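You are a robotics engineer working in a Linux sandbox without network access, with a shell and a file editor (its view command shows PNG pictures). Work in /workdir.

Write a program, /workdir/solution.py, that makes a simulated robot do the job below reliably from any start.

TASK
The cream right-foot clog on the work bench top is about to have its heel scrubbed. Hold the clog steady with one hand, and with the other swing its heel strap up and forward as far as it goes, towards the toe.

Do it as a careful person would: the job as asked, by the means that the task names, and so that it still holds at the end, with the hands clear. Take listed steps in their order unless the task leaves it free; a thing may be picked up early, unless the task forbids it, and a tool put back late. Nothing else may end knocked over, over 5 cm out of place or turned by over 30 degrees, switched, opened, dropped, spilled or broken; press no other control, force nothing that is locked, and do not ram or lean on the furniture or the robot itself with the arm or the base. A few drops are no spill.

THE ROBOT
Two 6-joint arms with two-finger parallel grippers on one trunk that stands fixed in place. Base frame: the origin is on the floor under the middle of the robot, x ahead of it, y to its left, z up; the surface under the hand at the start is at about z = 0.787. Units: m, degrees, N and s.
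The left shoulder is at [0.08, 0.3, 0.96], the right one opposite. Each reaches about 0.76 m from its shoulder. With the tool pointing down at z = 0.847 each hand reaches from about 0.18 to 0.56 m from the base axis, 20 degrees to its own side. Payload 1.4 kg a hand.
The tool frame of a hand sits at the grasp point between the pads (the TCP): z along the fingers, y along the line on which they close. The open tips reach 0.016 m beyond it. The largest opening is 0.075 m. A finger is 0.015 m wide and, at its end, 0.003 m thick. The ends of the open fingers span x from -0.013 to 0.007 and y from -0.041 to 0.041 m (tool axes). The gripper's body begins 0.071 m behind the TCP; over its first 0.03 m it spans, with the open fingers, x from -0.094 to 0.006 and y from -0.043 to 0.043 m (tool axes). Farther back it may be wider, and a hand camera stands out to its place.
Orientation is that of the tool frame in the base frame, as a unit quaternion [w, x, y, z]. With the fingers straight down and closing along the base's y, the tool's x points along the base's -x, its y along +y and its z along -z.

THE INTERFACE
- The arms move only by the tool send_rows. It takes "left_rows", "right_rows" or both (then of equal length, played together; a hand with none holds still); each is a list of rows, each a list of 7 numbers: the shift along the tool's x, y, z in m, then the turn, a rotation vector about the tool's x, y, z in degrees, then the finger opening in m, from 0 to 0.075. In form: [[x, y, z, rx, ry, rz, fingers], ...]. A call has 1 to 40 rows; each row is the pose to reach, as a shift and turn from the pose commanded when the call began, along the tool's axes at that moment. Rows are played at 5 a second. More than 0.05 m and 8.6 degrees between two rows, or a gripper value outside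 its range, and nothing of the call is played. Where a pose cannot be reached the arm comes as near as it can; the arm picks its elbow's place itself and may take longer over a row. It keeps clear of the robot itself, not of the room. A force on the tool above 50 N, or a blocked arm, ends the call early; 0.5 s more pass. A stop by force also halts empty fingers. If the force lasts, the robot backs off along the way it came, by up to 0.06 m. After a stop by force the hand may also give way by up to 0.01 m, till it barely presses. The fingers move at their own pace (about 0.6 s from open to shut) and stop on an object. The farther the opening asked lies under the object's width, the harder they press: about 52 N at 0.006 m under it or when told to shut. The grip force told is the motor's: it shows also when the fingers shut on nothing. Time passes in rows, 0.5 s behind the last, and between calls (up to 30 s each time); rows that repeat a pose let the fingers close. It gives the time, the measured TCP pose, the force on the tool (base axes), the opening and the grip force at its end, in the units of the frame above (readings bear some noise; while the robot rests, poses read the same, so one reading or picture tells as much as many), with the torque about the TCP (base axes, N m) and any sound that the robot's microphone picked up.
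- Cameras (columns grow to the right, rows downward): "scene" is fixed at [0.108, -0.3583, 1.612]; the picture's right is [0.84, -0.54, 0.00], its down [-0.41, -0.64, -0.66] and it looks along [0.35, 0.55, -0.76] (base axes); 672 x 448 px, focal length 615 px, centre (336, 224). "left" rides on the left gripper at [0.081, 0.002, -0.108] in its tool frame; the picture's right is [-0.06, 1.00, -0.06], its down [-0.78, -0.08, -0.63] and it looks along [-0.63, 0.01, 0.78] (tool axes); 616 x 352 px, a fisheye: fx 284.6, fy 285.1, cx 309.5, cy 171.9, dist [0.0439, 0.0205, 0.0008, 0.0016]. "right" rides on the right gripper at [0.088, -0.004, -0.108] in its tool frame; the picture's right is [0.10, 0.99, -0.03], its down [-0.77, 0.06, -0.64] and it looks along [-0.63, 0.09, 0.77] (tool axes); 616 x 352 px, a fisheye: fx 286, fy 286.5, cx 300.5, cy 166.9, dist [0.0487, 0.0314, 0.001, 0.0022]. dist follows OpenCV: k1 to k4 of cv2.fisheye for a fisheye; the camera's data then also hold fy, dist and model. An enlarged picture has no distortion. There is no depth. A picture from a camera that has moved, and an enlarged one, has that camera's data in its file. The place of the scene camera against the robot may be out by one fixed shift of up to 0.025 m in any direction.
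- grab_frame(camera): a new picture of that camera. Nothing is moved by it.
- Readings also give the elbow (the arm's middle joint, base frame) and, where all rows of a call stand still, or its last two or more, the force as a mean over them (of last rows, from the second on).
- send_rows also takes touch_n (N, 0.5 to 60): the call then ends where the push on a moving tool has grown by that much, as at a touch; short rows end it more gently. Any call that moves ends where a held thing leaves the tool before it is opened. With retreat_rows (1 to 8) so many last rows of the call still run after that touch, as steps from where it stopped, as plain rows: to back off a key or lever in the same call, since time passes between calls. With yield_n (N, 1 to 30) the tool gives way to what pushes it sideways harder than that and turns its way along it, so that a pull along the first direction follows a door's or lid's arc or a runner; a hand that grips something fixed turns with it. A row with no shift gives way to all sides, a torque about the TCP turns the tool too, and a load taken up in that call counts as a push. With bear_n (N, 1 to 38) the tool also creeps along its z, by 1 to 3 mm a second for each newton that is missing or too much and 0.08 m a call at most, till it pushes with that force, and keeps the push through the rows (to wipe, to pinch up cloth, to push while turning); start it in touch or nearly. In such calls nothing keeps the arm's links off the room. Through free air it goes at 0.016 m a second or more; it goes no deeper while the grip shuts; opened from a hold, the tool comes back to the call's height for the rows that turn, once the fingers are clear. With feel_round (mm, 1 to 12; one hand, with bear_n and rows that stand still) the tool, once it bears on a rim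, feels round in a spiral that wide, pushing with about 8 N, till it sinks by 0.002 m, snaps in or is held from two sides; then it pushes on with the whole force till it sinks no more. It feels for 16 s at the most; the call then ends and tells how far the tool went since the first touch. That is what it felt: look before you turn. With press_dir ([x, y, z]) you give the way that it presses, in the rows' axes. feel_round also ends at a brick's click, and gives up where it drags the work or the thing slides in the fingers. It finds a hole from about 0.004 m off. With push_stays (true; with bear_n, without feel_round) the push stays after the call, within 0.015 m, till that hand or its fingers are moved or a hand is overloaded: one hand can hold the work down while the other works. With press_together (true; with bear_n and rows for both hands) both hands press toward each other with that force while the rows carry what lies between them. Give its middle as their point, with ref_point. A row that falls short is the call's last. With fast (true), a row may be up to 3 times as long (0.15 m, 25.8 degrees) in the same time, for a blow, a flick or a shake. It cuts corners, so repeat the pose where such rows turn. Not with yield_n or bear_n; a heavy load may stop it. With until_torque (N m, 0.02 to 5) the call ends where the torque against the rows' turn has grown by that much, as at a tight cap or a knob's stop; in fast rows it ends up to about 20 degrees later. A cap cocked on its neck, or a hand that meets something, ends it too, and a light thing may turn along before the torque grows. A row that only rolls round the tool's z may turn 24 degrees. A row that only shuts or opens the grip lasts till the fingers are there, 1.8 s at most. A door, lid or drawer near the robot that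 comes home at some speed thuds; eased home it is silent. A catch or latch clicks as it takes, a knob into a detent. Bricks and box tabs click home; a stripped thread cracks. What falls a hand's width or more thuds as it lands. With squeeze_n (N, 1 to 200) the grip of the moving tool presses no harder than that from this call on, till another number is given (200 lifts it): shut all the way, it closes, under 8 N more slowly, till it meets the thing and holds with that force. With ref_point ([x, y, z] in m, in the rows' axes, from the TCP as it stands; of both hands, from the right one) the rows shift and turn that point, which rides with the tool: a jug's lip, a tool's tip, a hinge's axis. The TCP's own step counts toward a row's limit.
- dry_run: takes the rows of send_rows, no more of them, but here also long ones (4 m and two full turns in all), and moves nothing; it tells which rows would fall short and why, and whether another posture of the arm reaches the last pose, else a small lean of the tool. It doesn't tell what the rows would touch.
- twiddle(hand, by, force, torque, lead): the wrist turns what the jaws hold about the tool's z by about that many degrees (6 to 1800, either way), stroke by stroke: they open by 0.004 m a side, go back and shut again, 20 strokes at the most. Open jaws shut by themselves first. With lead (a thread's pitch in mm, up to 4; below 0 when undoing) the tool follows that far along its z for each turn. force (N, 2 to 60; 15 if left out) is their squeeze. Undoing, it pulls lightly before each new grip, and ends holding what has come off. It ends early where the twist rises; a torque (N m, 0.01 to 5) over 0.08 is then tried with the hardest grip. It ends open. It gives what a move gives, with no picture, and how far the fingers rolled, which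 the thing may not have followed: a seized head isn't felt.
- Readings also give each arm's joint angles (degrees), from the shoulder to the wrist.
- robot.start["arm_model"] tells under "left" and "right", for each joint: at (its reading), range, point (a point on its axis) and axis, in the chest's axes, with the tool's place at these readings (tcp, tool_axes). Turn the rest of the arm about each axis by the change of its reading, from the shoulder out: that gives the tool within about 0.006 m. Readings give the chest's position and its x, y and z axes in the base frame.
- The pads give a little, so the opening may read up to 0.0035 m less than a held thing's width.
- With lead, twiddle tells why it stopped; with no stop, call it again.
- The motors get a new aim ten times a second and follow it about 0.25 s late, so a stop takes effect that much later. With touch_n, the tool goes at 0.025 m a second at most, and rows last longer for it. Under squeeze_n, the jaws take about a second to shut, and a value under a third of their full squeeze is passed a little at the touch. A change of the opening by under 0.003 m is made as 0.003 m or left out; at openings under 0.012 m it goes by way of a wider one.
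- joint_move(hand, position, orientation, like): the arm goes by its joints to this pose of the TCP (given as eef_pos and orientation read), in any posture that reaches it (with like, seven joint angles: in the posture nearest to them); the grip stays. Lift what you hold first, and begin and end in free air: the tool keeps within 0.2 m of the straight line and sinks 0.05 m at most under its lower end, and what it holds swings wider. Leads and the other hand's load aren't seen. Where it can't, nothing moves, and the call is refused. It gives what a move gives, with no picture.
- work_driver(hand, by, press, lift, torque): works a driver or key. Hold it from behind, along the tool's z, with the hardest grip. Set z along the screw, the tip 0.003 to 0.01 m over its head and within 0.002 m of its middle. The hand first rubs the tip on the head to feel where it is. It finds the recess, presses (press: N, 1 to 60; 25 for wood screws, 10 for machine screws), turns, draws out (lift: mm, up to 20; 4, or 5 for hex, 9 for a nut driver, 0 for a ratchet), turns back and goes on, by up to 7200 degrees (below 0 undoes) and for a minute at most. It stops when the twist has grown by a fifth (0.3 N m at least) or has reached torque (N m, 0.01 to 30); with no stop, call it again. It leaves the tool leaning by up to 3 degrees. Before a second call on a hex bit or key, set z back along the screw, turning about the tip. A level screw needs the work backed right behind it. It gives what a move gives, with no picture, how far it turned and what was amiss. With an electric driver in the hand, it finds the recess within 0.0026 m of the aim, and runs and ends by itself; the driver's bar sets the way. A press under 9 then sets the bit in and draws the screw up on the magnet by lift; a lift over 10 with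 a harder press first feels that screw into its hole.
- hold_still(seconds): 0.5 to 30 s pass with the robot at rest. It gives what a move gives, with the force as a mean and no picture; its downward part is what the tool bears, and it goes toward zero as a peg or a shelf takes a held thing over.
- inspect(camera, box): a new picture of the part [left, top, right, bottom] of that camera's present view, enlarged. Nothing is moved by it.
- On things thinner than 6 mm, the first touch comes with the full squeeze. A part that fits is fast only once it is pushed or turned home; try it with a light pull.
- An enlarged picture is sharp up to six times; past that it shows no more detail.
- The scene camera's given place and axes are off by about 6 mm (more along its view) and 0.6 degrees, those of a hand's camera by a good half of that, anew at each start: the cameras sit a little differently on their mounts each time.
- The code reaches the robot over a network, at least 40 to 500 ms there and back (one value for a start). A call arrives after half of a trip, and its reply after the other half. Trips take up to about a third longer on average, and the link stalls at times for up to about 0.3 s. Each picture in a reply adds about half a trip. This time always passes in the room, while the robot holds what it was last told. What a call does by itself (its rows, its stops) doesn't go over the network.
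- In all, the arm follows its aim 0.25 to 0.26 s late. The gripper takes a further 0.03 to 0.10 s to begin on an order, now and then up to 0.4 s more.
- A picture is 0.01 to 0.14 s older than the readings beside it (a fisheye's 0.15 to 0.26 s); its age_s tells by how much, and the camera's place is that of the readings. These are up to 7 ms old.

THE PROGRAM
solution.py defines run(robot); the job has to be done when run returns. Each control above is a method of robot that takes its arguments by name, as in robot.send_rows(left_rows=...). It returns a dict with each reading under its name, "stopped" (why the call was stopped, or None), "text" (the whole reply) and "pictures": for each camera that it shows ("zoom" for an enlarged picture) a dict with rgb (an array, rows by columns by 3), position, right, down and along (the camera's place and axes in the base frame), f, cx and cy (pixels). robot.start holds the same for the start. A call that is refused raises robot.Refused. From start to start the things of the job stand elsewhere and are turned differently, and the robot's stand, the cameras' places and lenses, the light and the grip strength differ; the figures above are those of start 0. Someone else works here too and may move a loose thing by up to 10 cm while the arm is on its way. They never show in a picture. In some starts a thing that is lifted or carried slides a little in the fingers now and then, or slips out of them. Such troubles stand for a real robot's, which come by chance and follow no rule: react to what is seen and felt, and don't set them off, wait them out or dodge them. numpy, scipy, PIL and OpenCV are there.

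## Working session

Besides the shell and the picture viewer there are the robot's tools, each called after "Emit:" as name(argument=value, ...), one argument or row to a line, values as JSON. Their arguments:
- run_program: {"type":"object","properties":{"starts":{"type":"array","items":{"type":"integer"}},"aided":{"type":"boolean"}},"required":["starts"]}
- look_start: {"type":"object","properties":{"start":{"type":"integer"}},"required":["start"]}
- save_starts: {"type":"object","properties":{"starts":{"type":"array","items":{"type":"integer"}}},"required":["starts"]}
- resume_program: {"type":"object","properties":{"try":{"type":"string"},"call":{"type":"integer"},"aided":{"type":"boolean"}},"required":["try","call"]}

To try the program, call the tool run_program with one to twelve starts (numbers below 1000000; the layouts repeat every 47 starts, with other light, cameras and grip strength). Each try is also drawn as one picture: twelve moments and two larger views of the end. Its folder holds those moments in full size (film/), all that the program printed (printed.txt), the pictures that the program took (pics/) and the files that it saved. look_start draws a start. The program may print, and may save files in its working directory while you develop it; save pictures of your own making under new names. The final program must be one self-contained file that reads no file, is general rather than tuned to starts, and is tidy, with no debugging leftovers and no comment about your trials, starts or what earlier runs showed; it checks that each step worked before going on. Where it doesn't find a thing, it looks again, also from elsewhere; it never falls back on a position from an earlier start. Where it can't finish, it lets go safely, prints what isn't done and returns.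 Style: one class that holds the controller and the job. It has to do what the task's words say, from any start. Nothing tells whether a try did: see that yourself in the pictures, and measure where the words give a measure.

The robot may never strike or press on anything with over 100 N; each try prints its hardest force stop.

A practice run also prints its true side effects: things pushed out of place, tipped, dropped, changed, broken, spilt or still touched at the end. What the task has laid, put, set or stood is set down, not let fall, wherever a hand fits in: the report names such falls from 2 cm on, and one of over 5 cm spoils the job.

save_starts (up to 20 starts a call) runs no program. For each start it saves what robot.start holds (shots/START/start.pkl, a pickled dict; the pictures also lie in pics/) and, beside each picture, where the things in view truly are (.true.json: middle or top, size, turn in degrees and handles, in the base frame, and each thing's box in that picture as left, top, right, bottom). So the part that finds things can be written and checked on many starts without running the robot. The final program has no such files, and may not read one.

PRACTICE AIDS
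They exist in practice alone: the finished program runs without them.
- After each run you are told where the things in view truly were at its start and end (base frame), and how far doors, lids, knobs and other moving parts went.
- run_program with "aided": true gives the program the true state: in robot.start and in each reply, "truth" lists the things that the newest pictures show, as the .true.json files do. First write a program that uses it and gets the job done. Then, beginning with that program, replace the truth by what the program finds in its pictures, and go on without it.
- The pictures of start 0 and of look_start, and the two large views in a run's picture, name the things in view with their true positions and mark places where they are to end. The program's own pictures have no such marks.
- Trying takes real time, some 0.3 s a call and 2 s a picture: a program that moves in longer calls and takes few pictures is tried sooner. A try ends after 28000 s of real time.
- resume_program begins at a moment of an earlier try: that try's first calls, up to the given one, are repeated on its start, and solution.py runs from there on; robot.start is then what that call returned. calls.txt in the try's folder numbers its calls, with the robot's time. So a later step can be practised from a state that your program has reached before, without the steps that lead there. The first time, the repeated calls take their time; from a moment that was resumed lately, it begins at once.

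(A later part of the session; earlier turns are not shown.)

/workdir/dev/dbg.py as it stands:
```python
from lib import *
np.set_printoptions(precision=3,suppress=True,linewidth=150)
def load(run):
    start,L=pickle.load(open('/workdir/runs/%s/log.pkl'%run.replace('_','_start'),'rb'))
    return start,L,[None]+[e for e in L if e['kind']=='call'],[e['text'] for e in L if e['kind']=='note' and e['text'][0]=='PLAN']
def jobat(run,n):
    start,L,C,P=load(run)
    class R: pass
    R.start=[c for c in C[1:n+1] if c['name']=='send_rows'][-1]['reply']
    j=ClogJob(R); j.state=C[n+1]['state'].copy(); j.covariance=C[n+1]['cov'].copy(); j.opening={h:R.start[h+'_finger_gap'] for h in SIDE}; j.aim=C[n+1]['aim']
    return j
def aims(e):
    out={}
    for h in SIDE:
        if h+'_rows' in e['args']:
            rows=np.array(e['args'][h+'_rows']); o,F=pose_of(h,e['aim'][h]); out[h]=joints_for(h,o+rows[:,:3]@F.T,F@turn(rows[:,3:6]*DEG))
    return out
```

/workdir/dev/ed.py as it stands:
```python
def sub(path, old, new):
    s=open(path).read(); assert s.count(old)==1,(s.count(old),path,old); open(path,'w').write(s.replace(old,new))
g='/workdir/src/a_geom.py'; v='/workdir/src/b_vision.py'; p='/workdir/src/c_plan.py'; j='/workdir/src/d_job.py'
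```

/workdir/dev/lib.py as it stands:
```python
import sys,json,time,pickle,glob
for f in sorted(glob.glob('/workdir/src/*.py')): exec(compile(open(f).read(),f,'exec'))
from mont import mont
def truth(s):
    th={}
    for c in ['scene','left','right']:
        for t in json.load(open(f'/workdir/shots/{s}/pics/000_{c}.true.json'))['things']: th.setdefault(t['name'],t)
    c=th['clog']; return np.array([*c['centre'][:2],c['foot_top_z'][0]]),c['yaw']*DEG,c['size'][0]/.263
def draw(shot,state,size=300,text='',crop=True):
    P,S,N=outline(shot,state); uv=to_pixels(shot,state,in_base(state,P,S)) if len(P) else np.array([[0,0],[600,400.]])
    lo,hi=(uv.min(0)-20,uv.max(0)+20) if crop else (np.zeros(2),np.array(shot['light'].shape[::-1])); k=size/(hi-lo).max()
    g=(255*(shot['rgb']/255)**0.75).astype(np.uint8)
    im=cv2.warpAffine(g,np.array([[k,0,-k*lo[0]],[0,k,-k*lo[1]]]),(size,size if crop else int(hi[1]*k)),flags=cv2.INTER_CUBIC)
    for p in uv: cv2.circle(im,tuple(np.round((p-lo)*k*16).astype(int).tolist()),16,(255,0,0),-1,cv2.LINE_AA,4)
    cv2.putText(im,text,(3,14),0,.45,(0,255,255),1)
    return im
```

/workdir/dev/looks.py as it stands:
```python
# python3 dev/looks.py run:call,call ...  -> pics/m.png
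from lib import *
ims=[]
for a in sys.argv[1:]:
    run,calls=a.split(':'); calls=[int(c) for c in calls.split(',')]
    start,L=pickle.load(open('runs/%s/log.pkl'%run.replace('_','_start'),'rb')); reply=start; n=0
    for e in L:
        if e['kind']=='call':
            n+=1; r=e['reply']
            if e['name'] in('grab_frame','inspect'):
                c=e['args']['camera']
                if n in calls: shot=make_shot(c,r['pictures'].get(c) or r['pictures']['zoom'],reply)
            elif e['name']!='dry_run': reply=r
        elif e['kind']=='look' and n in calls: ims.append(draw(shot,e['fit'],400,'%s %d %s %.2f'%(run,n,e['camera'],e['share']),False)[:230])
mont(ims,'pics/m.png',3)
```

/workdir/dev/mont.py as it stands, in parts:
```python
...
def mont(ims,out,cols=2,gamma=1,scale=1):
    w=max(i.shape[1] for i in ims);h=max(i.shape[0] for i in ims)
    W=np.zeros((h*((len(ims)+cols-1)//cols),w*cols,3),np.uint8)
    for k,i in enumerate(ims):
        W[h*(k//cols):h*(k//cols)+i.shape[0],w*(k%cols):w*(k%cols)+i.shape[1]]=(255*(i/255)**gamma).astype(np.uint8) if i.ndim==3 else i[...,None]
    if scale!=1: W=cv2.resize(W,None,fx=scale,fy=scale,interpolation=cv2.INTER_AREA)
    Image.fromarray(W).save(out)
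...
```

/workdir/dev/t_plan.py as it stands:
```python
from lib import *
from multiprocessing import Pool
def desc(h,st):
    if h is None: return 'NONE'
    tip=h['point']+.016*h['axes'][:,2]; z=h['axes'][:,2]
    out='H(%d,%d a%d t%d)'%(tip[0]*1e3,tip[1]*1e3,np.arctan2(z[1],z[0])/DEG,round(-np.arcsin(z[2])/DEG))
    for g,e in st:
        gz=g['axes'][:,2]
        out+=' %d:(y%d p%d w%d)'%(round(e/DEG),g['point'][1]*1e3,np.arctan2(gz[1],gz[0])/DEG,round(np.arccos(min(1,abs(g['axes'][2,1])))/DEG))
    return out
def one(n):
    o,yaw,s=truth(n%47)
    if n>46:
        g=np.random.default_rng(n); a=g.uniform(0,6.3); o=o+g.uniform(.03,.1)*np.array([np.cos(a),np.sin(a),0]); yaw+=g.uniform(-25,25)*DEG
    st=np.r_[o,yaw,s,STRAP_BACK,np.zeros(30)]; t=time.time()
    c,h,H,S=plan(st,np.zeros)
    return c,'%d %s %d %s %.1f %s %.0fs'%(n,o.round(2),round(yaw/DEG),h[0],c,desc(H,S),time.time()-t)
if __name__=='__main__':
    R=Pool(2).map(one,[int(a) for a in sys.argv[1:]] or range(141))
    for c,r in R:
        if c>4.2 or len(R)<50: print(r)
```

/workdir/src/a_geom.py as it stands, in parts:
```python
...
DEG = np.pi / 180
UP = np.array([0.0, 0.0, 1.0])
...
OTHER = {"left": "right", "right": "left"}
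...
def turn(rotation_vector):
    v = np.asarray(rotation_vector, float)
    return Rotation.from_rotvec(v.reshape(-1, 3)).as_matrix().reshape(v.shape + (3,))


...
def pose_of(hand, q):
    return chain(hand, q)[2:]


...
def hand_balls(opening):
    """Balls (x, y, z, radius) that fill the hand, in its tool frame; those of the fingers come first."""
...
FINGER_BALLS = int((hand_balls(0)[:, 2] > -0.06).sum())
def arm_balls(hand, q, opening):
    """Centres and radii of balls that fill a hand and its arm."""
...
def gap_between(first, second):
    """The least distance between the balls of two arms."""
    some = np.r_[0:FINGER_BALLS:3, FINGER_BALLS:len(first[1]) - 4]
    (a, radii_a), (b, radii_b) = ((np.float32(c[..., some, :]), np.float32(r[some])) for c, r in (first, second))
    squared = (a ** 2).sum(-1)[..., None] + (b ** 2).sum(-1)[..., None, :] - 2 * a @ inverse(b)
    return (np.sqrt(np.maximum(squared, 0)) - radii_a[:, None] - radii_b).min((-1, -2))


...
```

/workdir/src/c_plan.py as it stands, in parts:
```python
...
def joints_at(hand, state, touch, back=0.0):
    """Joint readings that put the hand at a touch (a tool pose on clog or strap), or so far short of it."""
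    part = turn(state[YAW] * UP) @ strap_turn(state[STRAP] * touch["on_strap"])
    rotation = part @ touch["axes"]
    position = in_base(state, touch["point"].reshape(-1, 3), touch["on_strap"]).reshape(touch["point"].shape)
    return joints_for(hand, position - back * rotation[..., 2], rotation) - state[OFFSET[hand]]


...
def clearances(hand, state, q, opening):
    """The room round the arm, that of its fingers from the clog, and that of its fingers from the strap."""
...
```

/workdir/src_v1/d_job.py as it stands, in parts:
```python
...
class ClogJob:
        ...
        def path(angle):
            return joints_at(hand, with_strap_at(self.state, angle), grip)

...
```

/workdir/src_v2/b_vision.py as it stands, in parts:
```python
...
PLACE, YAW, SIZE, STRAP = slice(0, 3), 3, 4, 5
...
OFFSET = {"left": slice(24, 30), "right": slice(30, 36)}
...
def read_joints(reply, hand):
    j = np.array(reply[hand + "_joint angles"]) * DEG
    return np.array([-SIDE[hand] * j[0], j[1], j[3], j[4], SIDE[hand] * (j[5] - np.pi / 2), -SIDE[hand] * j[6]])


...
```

Emit:
run_program(
  starts=[3,7,11,15,47,18,19,21,22,23,24,25],
  aided=true,
)

```text
start 3: the program ran to its end; ended at 193 s after 104 calls; force stops 0; side effects: none; picture: runs/027_start3/film.png
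truly, at the start (base frame, m): clog middle [0.456, -0.203, 0.67], turned 100.0 degrees; right heel strap middle [0.471, -0.275, 0.695], turned to 22.0 degrees (shut 8.0, open 135.0)
truly, at the end (base frame, m): clog middle [0.491, -0.141, 0.67], turned 94.0 degrees; right heel strap middle [0.492, -0.124, 0.714], turned to 135.0 degrees (shut 8.0, open 135.0)
truly, parts that move: right heel strap turns from 8 (shut) to 135 (open) degrees: 22 at the start, 21.9 to 135 on the way, 135 at the end; polish drawer slides from 0 (shut) to 314 (open) mm: 0 at the start, 0 to 0 on the way, 0 at the end
Setback: the clog isn't seen where it was
The heel strap is right forward.

start 7: the program ran to its end; ended at 120 s after 70 calls; force stops 0; side effects: none; picture: runs/027_start7/film.png
truly, at the start (base frame, m): clog middle [0.616, 0.131, 0.741], turned 22.0 degrees; right heel strap middle [0.541, 0.099, 0.769], turned to 22.0 degrees (shut 8.0, open 135.0)
truly, at the end (base frame, m): clog middle [0.616, 0.137, 0.741], turned 25.0 degrees; right heel strap middle [0.633, 0.143, 0.789], turned to 135.0 degrees (shut 8.0, open 135.0)
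truly, parts that move: right heel strap turns from 8 (shut) to 135 (open) degrees: 22 at the start, 22 to 135 on the way, 135 at the end; brush drawer slides from 0 (shut) to 350 (open) mm: 0 at the start, 0 to 0 on the way, 0 at the end; polish drawer slides from 0 (shut) to 350 (open) mm: 0 at the start, 0 to 0 on the way, 0 at the end
The heel strap is right forward.

start 11: the program ran to its end; ended at 221 s after 118 calls; force stops 0; side effects: none; picture: runs/027_start11/film.png
truly, at the start (base frame, m): clog middle [0.538, 0.054, 0.713], turned -173.0 degrees; right heel strap middle [0.613, 0.066, 0.739], turned to 22.0 degrees (shut 8.0, open 135.0); brush drawer middle [0.497, 0.388, 0.568], slid to 0.0565 (shut 0.0, open 0.325)
truly, at the end (base frame, m): clog middle [0.548, 0.055, 0.713], turned -173.0 degrees; right heel strap middle [0.531, 0.055, 0.758], turned to 135.0 degrees (shut 8.0, open 135.0)
truly, parts that move: right heel strap turns from 8 (shut) to 135 (open) degrees: 22 at the start, 20 to 135 on the way, 135 at the end; brush drawer slides from 0 (shut) to 325 (open) mm: 56.5 at the start, 56.5 to 56.5 on the way, 56.5 at the end; polish drawer slides from 0 (shut) to 325 (open) mm: 0 at the start, 0 to 0 on the way, 0 at the end
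Setback: the right hand doesn't get to its place
The heel strap is right forward.

start 15: the program ran to its end; ended at 157 s after 88 calls; force stops 0; side effects: none; picture: runs/027_start15/film.png
truly, at the start (base frame, m): clog middle [0.432, 0.257, 0.773], turned -15.0 degrees; right heel strap middle [0.36, 0.275, 0.799], turned to 22.0 degrees (shut 8.0, open 135.0); polish drawer middle [0.528, -0.17, 0.618], slid to 0.0 (shut 0.0, open 0.321)
truly, at the end (base frame, m): clog middle [0.431, 0.257, 0.773], turned -16.0 degrees; right heel strap middle [0.445, 0.251, 0.819], turned to 133.3 degrees (shut 8.0, open 135.0)
truly, parts that move: right heel strap turns from 8 (shut) to 135 (open) degrees: 22 at the start, 18.4 to 135 on the way, 133.3 at the end; polish drawer slides from 0 (shut) to 321 (open) mm: 0 at the start, 0 to 0 on the way, 0 at the end; brush drawer slides from 0 (shut) to 321 (open) mm: 0 at the start, 0 to 0 on the way, 0 at the end
The heel strap is right forward.

start 47: the program ran to its end; ended at 121 s after 71 calls; force stops 0; side effects: none; picture: runs/027_start47/film.png
truly, at the start (base frame, m): clog middle [0.5, 0.026, 0.836], turned -4.0 degrees; right heel strap middle [0.417, 0.029, 0.865], turned to 22.0 degrees (shut 8.0, open 135.0); shoe brush middle [0.815, -0.256, 0.799], turned 31.0 degrees
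truly, at the end (base frame, m): clog middle [0.496, 0.033, 0.836], turned 1.0 degrees; right heel strap middle [0.515, 0.031, 0.886], turned to 135.0 degrees (shut 8.0, open 135.0)
truly, parts that move: right heel strap turns from 8 (shut) to 135 (open) degrees: 22 at the start, 22 to 135 on the way, 135 at the end
The heel strap is right forward.

start 18: the program ran to its end; ended at 218 s after 113 calls; force stops 0; side effects: none; picture: runs/027_start18/film.png
truly, at the start (base frame, m): clog middle [0.411, -0.136, 0.77], turned -120.0 degrees; right heel strap middle [0.451, -0.063, 0.799], turned to 22.0 degrees (shut 8.0, open 135.0); polish drawer middle [0.483, -0.296, 0.609], slid to 0.0 (shut 0.0, open 0.358)
truly, at the end (base frame, m): clog middle [0.404, -0.153, 0.77], turned -123.0 degrees; right heel strap middle [0.392, -0.168, 0.82], turned to 135.0 degrees (shut 8.0, open 135.0)
truly, parts that move: right heel strap turns from 8 (shut) to 135 (open) degrees: 22 at the start, 22 to 135 on the way, 135 at the end; polish drawer slides from 0 (shut) to 358 (open) mm: 0 at the start, 0 to 0 on the way, 0 at the end; brush drawer slides from 0 (shut) to 358 (open) mm: 51 at the start, 51 to 51 on the way, 51 at the end
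Setback: the clog isn't seen where it was
Setback: out of reach, approached as far as the arm can: row 22 (row 22: the arm would meet the other arm; short by 0.011 m and 6.0 degrees)
The heel strap is right forward.

start 19: the program ran to its end; ended at 139 s after 88 calls; force stops 0; side effects: none; picture: runs/027_start19/film.png
truly, at the start (base frame, m): clog middle [0.671, -0.143, 0.78], turned -113.0 degrees; right heel strap middle [0.699, -0.071, 0.806], turned to 22.0 degrees (shut 8.0, open 135.0); polish drawer middle [0.553, -0.184, 0.623], slid to 0.0 (shut 0.0, open 0.33)
truly, at the end (base frame, m): clog middle [0.672, -0.144, 0.78], turned -113.0 degrees; right heel strap middle [0.664, -0.159, 0.825], turned to 135.0 degrees (shut 8.0, open 135.0)
truly, parts that move: right heel strap turns from 8 (shut) to 135 (open) degrees: 22 at the start, 22 to 135 on the way, 135 at the end; polish drawer slides from 0 (shut) to 330 (open) mm: 0 at the start, 0 to 0 on the way, 0 at the end; flip lid turns from 0 (shut) to 175 (open) degrees: 172 at the start, 172 to 172 on the way, 172 at the end
The heel strap is right forward.

start 21: the program ran to its end; ended at 187 s after 105 calls; force stops 0; side effects: none; picture: runs/027_start21/film.png
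truly, at the start (base frame, m): clog middle [0.711, 0.011, 0.7], turned 30.0 degrees; right heel strap middle [0.645, -0.029, 0.727], turned to 22.0 degrees (shut 8.0, open 135.0)
truly, at the end (base frame, m): clog middle [0.713, 0.011, 0.7], turned 30.0 degrees; right heel strap middle [0.729, 0.018, 0.746], turned to 135.0 degrees (shut 8.0, open 135.0)
truly, parts that move: right heel strap turns from 8 (shut) to 135 (open) degrees: 22 at the start, 21.9 to 135 on the way, 135 at the end; flip lid turns from 0 (shut) to 175 (open) degrees: 172 at the start, 172 to 172 on the way, 172 at the end
The heel strap is right forward.

start 22: the program ran to its end; ended at 179 s after 102 calls; force stops 0; side effects: none; picture: runs/027_start22/film.png
truly, at the start (base frame, m): clog middle [0.553, -0.113, 0.743], turned 110.0 degrees; right heel strap middle [0.583, -0.19, 0.771], turned to 22.0 degrees (shut 8.0, open 135.0)
truly, at the end (base frame, m): clog middle [0.554, -0.116, 0.743], turned 110.0 degrees; right heel strap middle [0.55, -0.097, 0.792], turned to 135.0 degrees (shut 8.0, open 135.0)
truly, parts that move: right heel strap turns from 8 (shut) to 135 (open) degrees: 22 at the start, 21.7 to 135 on the way, 135 at the end; brush drawer slides from 0 (shut) to 353 (open) mm: 0 at the start, 0 to 0 on the way, 0 at the end; polish drawer slides from 0 (shut) to 353 (open) mm: 0 at the start, 0 to 0 on the way, 0 at the end
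The heel strap is right forward.

start 23: the program ran to its end; ended at 178 s after 128 calls; force stops 0; side effects: none; picture: runs/027_start23/film.png
truly, at the start (base frame, m): clog middle [0.451, -0.106, 0.874], turned 17.0 degrees; right heel strap middle [0.372, -0.133, 0.902], turned to 22.0 degrees (shut 8.0, open 135.0)
truly, at the end (base frame, m): clog middle [0.399, -0.04, 0.874], turned 27.0 degrees; right heel strap middle [0.417, -0.033, 0.923], turned to 135.0 degrees (shut 8.0, open 135.0); brush drawer middle [0.414, 0.375, 0.699], slid to 0.0516 (shut 0.0, open 0.357)
truly, parts that move: right heel strap turns from 8 (shut) to 135 (open) degrees: 22 at the start, 22 to 135 on the way, 135 at the end; polish drawer slides from 0 (shut) to 357 (open) mm: 0 at the start, 0 to 0 on the way, 0 at the end; brush drawer slides from 0 (shut) to 357 (open) mm: 51.6 at the start, 51.6 to 51.6 on the way, 51.6 at the end
Setback: the clog isn't seen where it was
The heel strap is right forward.

start 24: the program ran to its end; ended at 147 s after 86 calls; force stops 0; side effects: none; picture: runs/027_start24/film.png
truly, at the start (base frame, m): clog middle [0.415, -0.068, 0.831], turned 33.0 degrees; right heel strap middle [0.346, -0.115, 0.86], turned to 22.0 degrees (shut 8.0, open 135.0); polish drawer middle [0.526, -0.332, 0.661], slid to 0.0 (shut 0.0, open 0.358); brush drawer middle [0.53, 0.253, 0.661], slid to 0.0529 (shut 0.0, open 0.358)
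truly, at the end (base frame, m): clog middle [0.416, -0.067, 0.831], turned 33.0 degrees; right heel strap middle [0.433, -0.059, 0.881], turned to 135.0 degrees (shut 8.0, open 135.0)
truly, parts that move: right heel strap turns from 8 (shut) to 135 (open) degrees: 22 at the start, 21.9 to 135 on the way, 135 at the end; polish drawer slides from 0 (shut) to 358 (open) mm: 0 at the start, 0 to 0 on the way, 0 at the end; brush drawer slides from 0 (shut) to 358 (open) mm: 52.9 at the start, 52.9 to 52.9 on the way, 52.9 at the end
The heel strap is right forward.

start 25: the program ran to its end; ended at 181 s after 114 calls; force stops 0; side effects: none; picture: runs/027_start25/film.png
truly, at the start (base frame, m): clog middle [0.462, -0.017, 0.711], turned -47.0 degrees; right heel strap middle [0.41, 0.036, 0.737], turned to 22.0 degrees (shut 8.0, open 135.0); brush drawer middle [0.573, 0.308, 0.566], slid to 0.0 (shut 0.0, open 0.321)
truly, at the end (base frame, m): clog middle [0.465, -0.016, 0.711], turned -43.0 degrees; right heel strap middle [0.477, -0.029, 0.755], turned to 135.0 degrees (shut 8.0, open 135.0)
truly, parts that move: right heel strap turns from 8 (shut) to 135 (open) degrees: 22 at the start, 22 to 135 on the way, 135 at the end; brush drawer slides from 0 (shut) to 321 (open) mm: 0 at the start, 0 to 0 on the way, 0 at the end; polish drawer slides from 0 (shut) to 321 (open) mm: 0 at the start, 0 to 0 on the way, 0 at the end
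Setback: out of reach, approached as far as the arm can: row 11 (row 11: the arm would meet the other arm; short by 0.004 m and 1.0 degrees)
Setback: the right hand doesn't get to its place
The heel strap is right forward.
```

```bash
cd /workdir && python3 dev/sum.py $(ls -dv runs/027_*)
```

```text
3: l 3.9 H(4,0 a-160 t50) 80:(y35 p-54 w0) [s87 tilt0 mv2 yw2 tq1.4 F10 g19-19] (44 travel MOVED 72 -11) (45 BADLOOK right 0.33) <45 clog isn't seen where it was> r 1.9 H(-113,0 a-35 t26) 112:(y35 p-64 w0) 135:(y25 p-49 w20) [s116 tilt1 mv1 yw2 tq1.2 F10 g19-19] [s135 tilt0 mv0 yw0 tq1.4 F10 g19-20] | fit0.63 T1.7 est135 true135 n104 193s
7: r 3.2 H(-117,6 a65 t18) 65:(y37 p-87 w10) 135:(y28 p-69 w10) [s69 tilt0 mv1 yw1 tq2.0 F11 g20-21] [s135 tilt5 mv4 yw1 tq2.1 F20 g22-23] | fit0.59 T2.5 est141 true135 n70 119s
11: r 5.0 H(4,0 a180 t50) 80:(y-43 p82 w30) [s87 tilt0 mv6 yw1 tq0.4 F10 g16-17] l 2.7 H(-108,-13 a114 t26) 111:(y35 p-64 w10) 135:(y26 p-59 w10) <67 right hand doesn't get to its place> l 3.0 H(-108,-13 a114 t18) 135:(y29 p-59 w10) [s135 tilt0 mv3 yw1 tq0.7 F8 g20-20] | fit0.62 T1.4 est135 true135 n118 220s
15: l 3.2 H(4,0 a-59 t80) 80:(y-40 p83 w20) [s81 tilt0 mv0 yw0 tq0.1 F11 g18-18] l 1.6 H(-115,2 a-70 t26) 135:(y-29 p64 w10) [s135 tilt3 mv4 yw2 tq0.3 F12 g19-20] | fit0.69 T0.7 est133 true133 n88 156s
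18: r 2.1 H(3,0 a160 t65) 80:(y-42 p53 w0) [s85 tilt2 mv2 yw1 tq1.4 F12 g21-21] l 0.9 H(-111,-4 a20 t26) 135:(y-26 p44 w10) (49 travel MOVED 21 0) (50 BADLOOK right 0.30) <50 clog isn't seen where it was> l 1.1 H(-107,-10 a25 t26) 135:(y-26 p34 w10) <66 out of reach, approached as far as arm can: row 22 (row 22: > l 1.5 H(-108,-9 a72 t26) 135:(y-32 p23 w10) [s135 tilt1 mv2 yw1 tq1.3 F27 g22-24] | fit0.55 T1.4 est133 true135 n113 218s
19: r 2.7 H(4,0 a140 t50) 80:(y-40 p83 w0) [s82 tilt0 mv0 yw0 tq0.5 F14 g20-20] l 1.8 H(-112,-4 a55 t18) 135:(y-29 p74 w0) [s135 tilt2 mv3 yw2 tq0.7 F8 g21-21] (81 release_clog MOVED 4 1) | fit0.62 T0.3 est135 true135 n88 138s
21: l 7.2 H(-121,-9 a-80 t18) 55:(y-39 p29 w10) [s55 tilt0 mv1 yw1 tq0.5 F11 g20-20] r 2.7 H(-113,0 a35 t26) 96:(y38 p-77 w0) 135:(y27 p-91 w20) [s93 tilt0 mv1 yw1 tq0.8 F11 g19-19] [s135 tilt0 mv1 yw0 tq1.1 F11 g20-20] | fit0.48 T0.4 est134 true135 n105 186s
22: l 3.0 H(4,0 a-160 t50) 80:(y39 p-57 w0) [s82 tilt0 mv1 yw1 tq0.5 F8 g20-20] r 2.0 H(-112,4 a-55 t26) 121:(y34 p-84 w10) 135:(y26 p-59 w10) [s121 tilt0 mv1 yw1 tq0.8 F10 g22-22] [s135 tilt1 mv1 yw1 tq0.8 F9 g22-22] | fit0.73 T0.5 est134 true135 n102 178s
23: r 3.4 H(-115,2 a50 t18) 135:(y29 p-59 w0) (7 travel MOVED 79 30) (8 BADLOOK left 0.07) <8 clog isn't seen where it was> <13 TURN -32 -14 right x-110 c1.7> (23 glide MOVED 10 -12) <29 TURN -19 -14 left x97 c0.9> (40 glide MOVED 7 -9) l 3.0 H(3,0 a-120 t50) 80:(y-38 p33 w0) [s91 tilt0 mv1 yw0 tq0.9 F9 g20-20] r 1.4 H(-117,6 a65 t18) 135:(y27 p-79 w0) [s135 tilt1 mv3 yw2 tq0.9 F9 g22-22] | fit0.44 T1.2 est137 true135 n128 178s
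24: l 2.7 H(4,0 a-59 t65) 80:(y-38 p32 w10) [s80 tilt0 mv0 yw0 tq1.0 F13 g21-21] r 1.2 H(-113,0 a35 t26) 135:(y29 p-59 w10) [s135 tilt0 mv1 yw0 tq1.0 F10 g22-22] | fit0.51 T0.8 est134 true135 n86 146s
25: r 2.9 H(4,0 a59 t65) 80:(y32 p-34 w10) <7 out of reach, approached as far as arm can: row 11 (row 11: > r 3.2 H(4,0 a80 t65) 80:(y32 p-34 w10) (19 glide MOVED 6 0) (21 reach_in MOVED 4 0) <23 right hand doesn't get to its place> (25 back_off MOVED 10 0) r 3.5 H(4,0 a80 t80) 80:(y32 p-34 w10) [s82 tilt0 mv0 yw0 tq0.5 F12 g19-19] l 1.3 H(-113,0 a-35 t18) 135:(y-29 p64 w10) [s135 tilt2 mv5 yw5 tq0.7 F11 g20-20] | fit0.65 T1.0 est135 true135 n114 180s
47: l 2.9 H(-117,-6 a-65 t18) 93:(y-38 p39 w0) 135:(y-35 p90 w10) [s93 tilt1 mv2 yw1 tq0.7 F9 g22-22] (38 set_fingers MOVED 7 -1) [s135 tilt2 mv2 yw1 tq0.8 F12 g22-22] (61 set_fingers MOVED 6 -2) (64 release_clog MOVED 4 -1) | fit0.48 T0.5 est135 true135 n71 120s
```

```bash
cd /workdir/dev
cat > calls.py <<'E'
from dbg import *
run=sys.argv[1]; a,b=int(sys.argv[2]),int(sys.argv[3])
s,L,C,P=load(run); n=0
for e in L:
    if e['kind']=='call':
        n+=1
        if e['name']=='send_rows' and a<=n<=b:
            for h,A in aims(e).items():
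                q=read_joints(e['reply'],h); o=OTHER[h]; qo=read_joints(e['reply'],o); st=e['state']; op=e['args'][h+'_rows'][0][6]
                gap=gap_between(arm_balls(h,A,op),arm_balls(o,e['aim'][o],e['reply'][o+'_finger_gap']))
                gap2=gap_between(arm_balls(h,A+st[OFFSET[h]],op),arm_balls(o,qo+st[OFFSET[o]],e['reply'][o+'_finger_gap']))
                print(n,'/'.join(e['stack'][-3:-1]),h[0],(q/DEG).round().astype(int),((A[-1]-q)/DEG).round(1),np.round(e['reply'][h+'_wrist_force']).astype(int),'aimgap %d true %d'%(gap.min()*1e3,gap2.min()*1e3),(np.min(clearances(h,st,A,op),1)*1e3).astype(int))
    elif e['kind']=='note' and a<=n<=b and e['text'][0]!='PLAN': print('  ',e['text'][:70])
    elif e['kind']=='look' and a<=n<=b: print('   look',e['camera'],'%.2f'%e['share'],(e['state'][:3]*1e3).round(),(e['state'][[YAW,STRAP]]/DEG).round())
E
python3 calls.py 027_25 3 25; python3 calls.py 027_11 56 68;  python3 calls.py 027_18 49 50; python3 calls.py 027_18 66 66
```

```text
3 survey/travel l [-44  17 104  39   8  34] [-0.3  0.3  0.7 -0.4  0.5 -0. ] [0 1 2] aimgap 218 true 217 [59 93 82]
   look left 0.94 [465. -24. 664.] [311.  22.]
5 survey/travel r [ 10  32  90  57  30 -12] [ 0.1  0.9 -0.6  0.2  0.5 -0.3] [ 0 -1  2] aimgap 129 true 132 [61 94 73]
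   look right 0.95 [466. -18. 662.] [311.  22.]
7 stand_before/travel r [ 35  33 100  24  -9  66] [ 0.6  0.9 -0.8 -0.5 -1.1  0.9] [-7 -6  1] aimgap 0 true 0 [29 59 59]
   SETBACK out of reach, approached as far as the arm can: row 11 (row 11
8 survey/travel l [-22  49  60  73 -20   9] [-0.3  0.6 -0.4  0.2  0.2 -0.4] [-7  2 -1] aimgap 8 true 17 [59 78 69]
   look left 0.98 [463. -14. 659.] [312.  22.]
10 survey/travel r [ 6 42 86 53 37 10] [ 0.4 -1.8  1.3 -1.9 -0.3  1. ] [ 1  0 -4] aimgap 51 true 67 [30 46 60]
   look right 0.94 [459. -17. 659.] [312.  22.]
12 stand_before/travel r [ 29  29 110  15   2  87] [ 0.5  0.8  0.2 -0.5 -0.9  1.2] [3 1 0] aimgap 53 true 65 [31 60 61]
   look left 0.97 [459. -16. 658.] [312.  22.]
   look right 0.91 [458. -15. 663.] [312.  22.]
15 reach_in/glide r [ 29  34 110  11   1  89] [ 0.6  1.  -1.  -0.7 -1.   1. ] [-3 -2  2] aimgap 39 true 49 [30 26 59]
   look right 0.94 [458. -16. 664.] [312.  22.]
17 reach_in/glide r [ 29  38 107   9   1  89] [ 0.4  1.1 -1.  -0.8 -0.6  0.7] [-3 -1  2] aimgap 25 true 34 [30 17 57]
   look right 0.83 [457. -16. 664.] [312.  22.]
19 reach_in/glide r [ 29  41 104   6   2  88] [ 0.4  1.7 -0.9 -0.1 -1.2  0.6] [-3 -1  4] aimgap 19 true 26 [32  0 44]
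   look right 0.65 [460. -13. 663.] [312.  22.]
21 come_close/reach_in r [ 29  42 103   6   2  89] [ 0.4  2.  -0.9 -0.2 -2.1  0.6] [-3 -3  4] aimgap 13 true 23 [33 -1 42]
22 come_close/reach_in r [ 29  42 103   6   2  89] [ 0.3  2.1 -0.6  0.9 -2.9  0.3] [-3 -2  6] aimgap 16 true 25 [33 -2 43]
23 come_close/reach_in r [ 29  42 103   7   1  89] [ 0.4  2.3  0.1  1.  -3.2  0.2] [-2 -1  6] aimgap 22 true 31 [32 -3 38]
   want miss 8
   SETBACK the right hand doesn't get to its place
24 guarded r [ 29  42 103   7   2  89] [ 0.2  0.5 -0.4  0.4 -1.2  0.4] [0 0 1] aimgap 12 true 22 [33 -1 47]
25 release_clog/back_off r [ 29  26 109  17   2  89] [ 0.2 -0.3 -0.4  0.  -0.3  0.3] [ 3  4 -1] aimgap 9 true 20 [30 17 58]
56 guarded/attempt l [ -7  82  59 -12 -43 -62] [-0.1  2.5  1.2  2.3  1.7  0.9] [-6  1  7] aimgap 203 true 203 [ 0 -4 28]
   want rest [ 2.  1. -2.]
57 stand_before/travel r [ 14  66  57  31  60 -59] [-0.2  0.5 -0.1 -0.3  0.4 -0.2] [-2  0  1] aimgap 146 true 139 [51 71 48]
   look right 0.86 [557.  58. 673.] [189.  87.]
59 reach_in/glide r [ 17  71  49  30  59 -55] [ 0.2  0.6 -0.1 -0.7 -0.6  0.2] [-8 -2  2] aimgap 116 true 107 [50 41 19]
   look right 0.92 [557.  59. 673.] [189.  87.]
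61 reach_in/glide r [ 19  73  48  27  58 -52] [ 0.2  0.9 -1.   0.1 -0.3 -0.1] [-7 -3  2] aimgap 98 true 89 [49 26 11]
   look right 0.90 [556.  60. 673.] [190.  87.]
63 reach_in/glide r [ 21  76  42  27  57 -50] [ 0.2  1.  -0.7 -0.  -0.3  0.3] [-4 -4  2] aimgap 77 true 69 [48 13 10]
   look right 0.77 [554.  60. 673.] [189.  87.]
65 grip_strap/reach_in r [ 22  75  47  24  57 -49] [ 0.2 -0.9 -1.2  0.3 -0.3  0.3] [ 3  0 -2] aimgap 77 true 72 [48 17  9]
66 grip_strap/reach_in r [ 22  75  46  24  57 -49] [ 0.  -1.  -0.9  0.1  0.2  0.2] [-1  0 -2] aimgap 80 true 77 [48 26  6]
67 grip_strap/reach_in r [ 22  75  45  24  57 -49] [ 0.  -0.7 -0.2 -0.1 -0.3 -0.2] [-5 -2 -1] aimgap 83 true 80 [48 31  4]
   want miss 7
   SETBACK the right hand doesn't get to its place
68 guarded l [ -7  82  59 -12 -43 -62] [-0.1  2.5  1.2  2.3  1.8  0.9] [-4  2  8] aimgap 83 true 91 [ 0 -4 28]
68 guarded r [ 22  75  45  24  57 -49] [ 0.   0.1 -0.7  0.1  0.   0. ] [1 0 0] aimgap 80 true 78 [48 25  6]
49 stand_before/travel l [-15  71  52  52 -64  -4] [ 0.2  1.  -0.9  0.3 -0.5 -0. ] [-14   1   3] aimgap 219 true 224 [46 58 68]
   look right 0.30 [ 412. -141.  719.] [238.  85.]
   SETBACK the clog isn't seen where it was
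66 stand_before/travel r [ 50  30  87  72 -30 -80] [ 4.7  3.3  1.4  0.3 -4.8 -6.1] [1 0 2] aimgap 20 true 20 [38 67 43]
   SETBACK out of reach, approached as far as the arm can: row 22 (row 22
```

```bash
cd /workdir/dev && cat > /tmp/q.py <<'E'
import sys; sys.path.insert(0,'/workdir/dev')
from dbg import *
s,L,C,P=load('027_11')
grip=P[1][3][0][0]
for n in (61,63,65,66,67):
    e=C[n]; q=read_joints(e['reply'],'right'); goal=joints_at('right',e['state'],grip); a=aims(e)['right']
    print(n,len(a),'goal',(goal/DEG).round(1)[:4],'aim',(a[-1]/DEG).round(1)[:4],'q',(q/DEG).round(1)[:4],((pose_of('right',q)[0]-pose_of('right',goal)[0])*1e3).round(),((pose_of('right',q)[0]-e['reply']['right_eef_pos'])*1e3).round(1))
s,L,C,P=load('027_25')
print(C[7]['reply']['text'][:420]); 
for n in (18,20): print([ (t['centre'],t.get('foot_top_z'),t.get('size')) for t in C[n]['reply']['truth'] if t['name']=='clog'], C[n+1]['state'][:6], (C[n+1]['state'][30:]/DEG).round(1))
E
python3 /tmp/q.py; cd ..; python3 dev/looks.py 027_25:13,18,20 027_18:48,50 027_15:86
```

```text
61 4 goal [21.  76.1 43.4 25.9] aim [19.4 73.8 46.5 27.2] q [19.2 72.9 47.5 27.1] [ -1. -20.   8.] [ 0.4 -0.3 -0.6]
63 4 goal [21.3 76.6 42.3 26.7] aim [21.4 77.4 41.4 26.6] q [21.2 76.4 42.1 26.6] [ 2. -0.  3.] [-0.  -0.2 -0.5]
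65 3 goal [21.5 74.9 45.5 24.2] aim [21.7 74.5 45.5 24.1] q [21.5 75.4 46.7 23.8] [ -5.  -2. -11.] [ 0.1 -0.2  0.2]
66 3 goal [21.5 74.9 45.5 24.2] aim [21.5 74.1 44.8 24. ] q [21.5 75.1 45.7 23.9] [-1.  0. -2.] [-0.2  0.2 -0. ]
67 2 goal [21.5 74.9 45.5 24.2] aim [21.5 74.  44.7 24.2] q [21.5 74.7 44.9 24.3] [3. 1. 6.] [0.  0.1 0. ]
time_s: 20.2
left_eef_pos: [0.3677, 0.0687, 0.9019]
left_orientation: [0.175, 0.606, 0.775, 0.05]
left_wrist_force: [0.5, 0.7, 1.1]
left_moment: [-0.04, 0.06, -0.02]
left_finger_gap: 0.075
left_grip_force: 0.0
left_joint angles: [43.8, 17.0, 0.0, 104.3, 39.1, 97.6, -33.5]
left_elbow: [0.1301, 0.2331, 1.2119]
right_eef_pos: [0.4323, -0.0255, 0.8253]
right_orientation: [0.185, 0.282, 0.936, 0.105]
right_wrist_force: [-
[([0.462, -0.017, 0.711], [0.667, 0.755], [0.236, 0.093, 0.089])] [ 0.457 -0.016  0.664  5.445  0.882  0.389] [ 0.5 -0.2  0.3  1.9  0.  -0.6]
[([0.466, -0.013, 0.714], [0.663, 0.766], [0.236, 0.093, 0.089])] [ 0.46  -0.013  0.663  5.442  0.883  0.388] [ 0.4  0.2  0.3  1.6  0.2 -0.7]
```

View /workdir/pics/m.png

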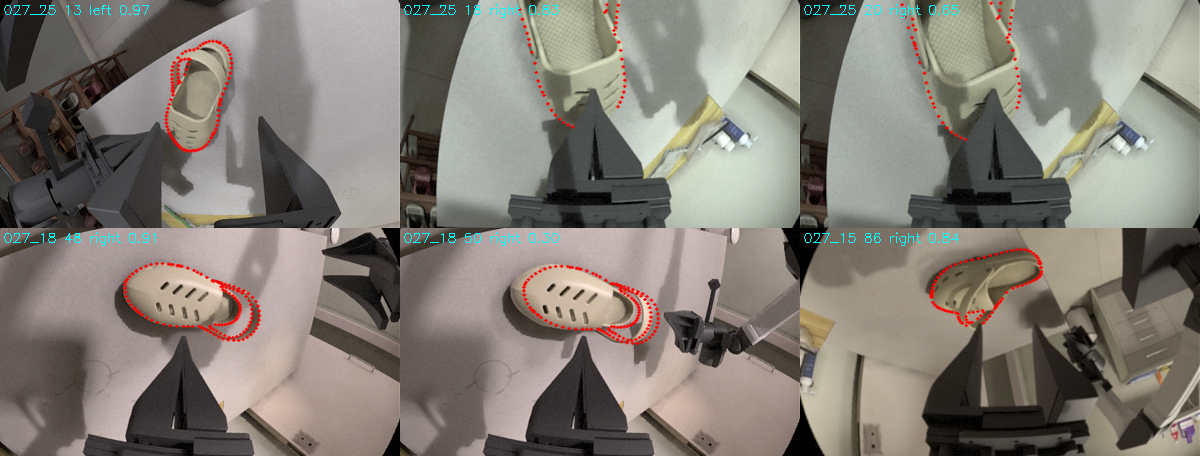

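```bash
cd /workdir/dev && cat > /tmp/q.py <<'E'
import sys; sys.path.insert(0,'/workdir/dev')
from dbg import *
s,L,C,P=load('027_25')
hold=P[1][2]; print(hold['point'],hold['axes'])
for n in (12,15,17,19,21,22,23,24):
    e=C[n]; q=read_joints(e['reply'],'right'); st=C[min(n+2,24)]['state']; p,R=pose_of('right',q+st[OFFSET['right']]); H=turn(st[YAW]*UP)
    t=[t for t in C[n+1]['reply']['truth'] if t['name']=='clog'][0]
    print(n,(((p-st[PLACE])@H-hold['point']*st[SIZE])*1e3).round(),t['centre'],t['tilt'],t['yaw'])
print(C[7]['reply']['text'][-300:])
ims=[C[n]['reply']['pictures']['right']['rgb'][40:280,180:420] for n in (16,18,20)]
mont([cv2.resize(i,None,fx=1.6,fy=1.6) for i in ims],'../pics/m.png',3)
E
python3 /tmp/q.py
```

```text
[ 0.003 -0.007  0.113] [[-0.985  0.157  0.073]
 [ 0.174  0.893  0.416]
 [-0.     0.423 -0.906]]
12 [ -6. -31.  69.] [0.462, -0.017, 0.711] 0 -47.0
15 [ -6. -29.  29.] [0.462, -0.017, 0.711] 0 -47.0
17 [ -1. -11.  22.] [0.462, -0.017, 0.711] 0 -47.0
19 [-1.  0. 10.] [0.466, -0.013, 0.714] 7 -47.0
21 [-2.  7. 11.] [0.468, -0.01, 0.716] 12 -47.0
22 [-1.  7. 10.] [0.468, -0.011, 0.716] 11 -47.0
23 [-1.  6. 10.] [0.468, -0.01, 0.716] 11 -47.0
24 [-2.  7. 12.] [0.462, -0.017, 0.711] 0 -47.0
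ght hand out of reach, approached as far as the arm can: row 11 (row 11: the arm would meet the other arm; short by 0.004 m and 1.0 degrees)
right joints allow a turn about the tool's z of: [50.0, 0.0]
chest position: [0.0, 0.0, 0.9601]
chest axes: [[1.0, 0.0, 0.0], [0.0, 1.0, 0.0], [0.0, 0.0, 1.0]]
```

View /workdir/pics/m.png

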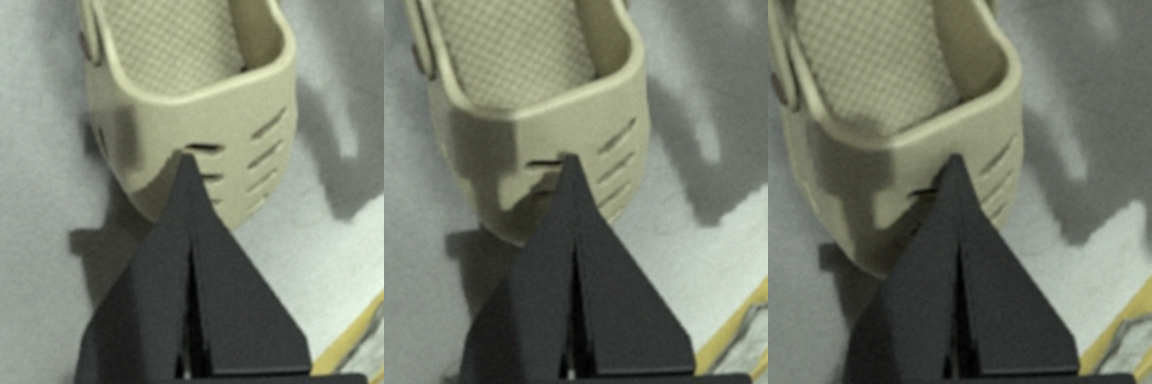

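```bash
cd /workdir/dev && cat > rest.py <<'E'
from dbg import *
R={'dome':[],'heel':[]}
for run in sys.argv[1:]:
    s,L=pickle.load(open(run+'/log.pkl','rb'))
    for e in L:
        if e['kind']=='note':
            if e['text'][0]=='PLAN': h=e['text'][2]
            elif e['text'].startswith('want rest'): R['dome' if h['light']>8 else 'heel'].append(np.array(e['text'].split('[')[1][:-1].split(),float))
for k,a in R.items():
    a=np.array(a); print(k,len(a),a.mean(0).round(1),a.std(0).round(1),a.min(0),a.max(0))
E
python3 rest.py ../runs/020_* ../runs/027_*; cat > /tmp/q.py <<'E'
import sys; sys.path.insert(0,'/workdir/dev')
from dbg import *
s,L,C,P=load('027_18'); e=C[66]; A=aims(e)['right']; print(len(A),FINGER_BALLS,len(hand_balls(0)))
for name,qo in (('aim',e['aim']['left']),('read',read_joints(e['reply'],'left'))):
  for q in list(A[-4:])+[read_joints(e['reply'],'right')]:
    (a,ra),(b,rb)=arm_balls('right',q,.042),arm_balls('left',qo,0); D=np.linalg.norm(a[:,None]-b,axis=-1)-ra[:,None]-rb
    print(name,np.unravel_index(D.argmin(),D.shape),round(D.min()*1e3),(q/DEG).round(),(qo/DEG).round())
E
python3 /tmp/q.py | sed 's/np.int64//g'
```

```text
dome 25 [ 0.1  2.2 -3.4] [2.9 3.5 3.5] [-5. -6. -8.] [7. 9. 6.]
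heel 21 [-0.3  0.4 -2.1] [1.5 1.8 2. ] [-3. -3. -5.] [2. 3. 2.]
24 52 64
aim ((64), (69)) 41 [ 50.  30.  88.  72. -30. -80.] [-24.  67.  77.   6. -55. -33.]
aim ((64), (69)) 28 [ 53.  32.  88.  72. -32. -83.] [-24.  67.  77.   6. -55. -33.]
aim ((64), (69)) 21 [ 55.  33.  89.  72. -35. -86.] [-24.  67.  77.   6. -55. -33.]
aim ((64), (69)) 21 [ 55.  33.  89.  72. -35. -86.] [-24.  67.  77.   6. -55. -33.]
aim ((64), (69)) 41 [ 50.  30.  87.  72. -30. -80.] [-24.  67.  77.   6. -55. -33.]
read ((64), (69)) 37 [ 50.  30.  88.  72. -30. -80.] [-24.  65.  76.   6. -58. -34.]
read ((64), (69)) 26 [ 53.  32.  88.  72. -32. -83.] [-24.  65.  76.   6. -58. -34.]
read ((64), (69)) 20 [ 55.  33.  89.  72. -35. -86.] [-24.  65.  76.   6. -58. -34.]
read ((64), (69)) 20 [ 55.  33.  89.  72. -35. -86.] [-24.  65.  76.   6. -58. -34.]
read ((64), (69)) 37 [ 50.  30.  87.  72. -30. -80.] [-24.  65.  76.   6. -58. -34.]
```

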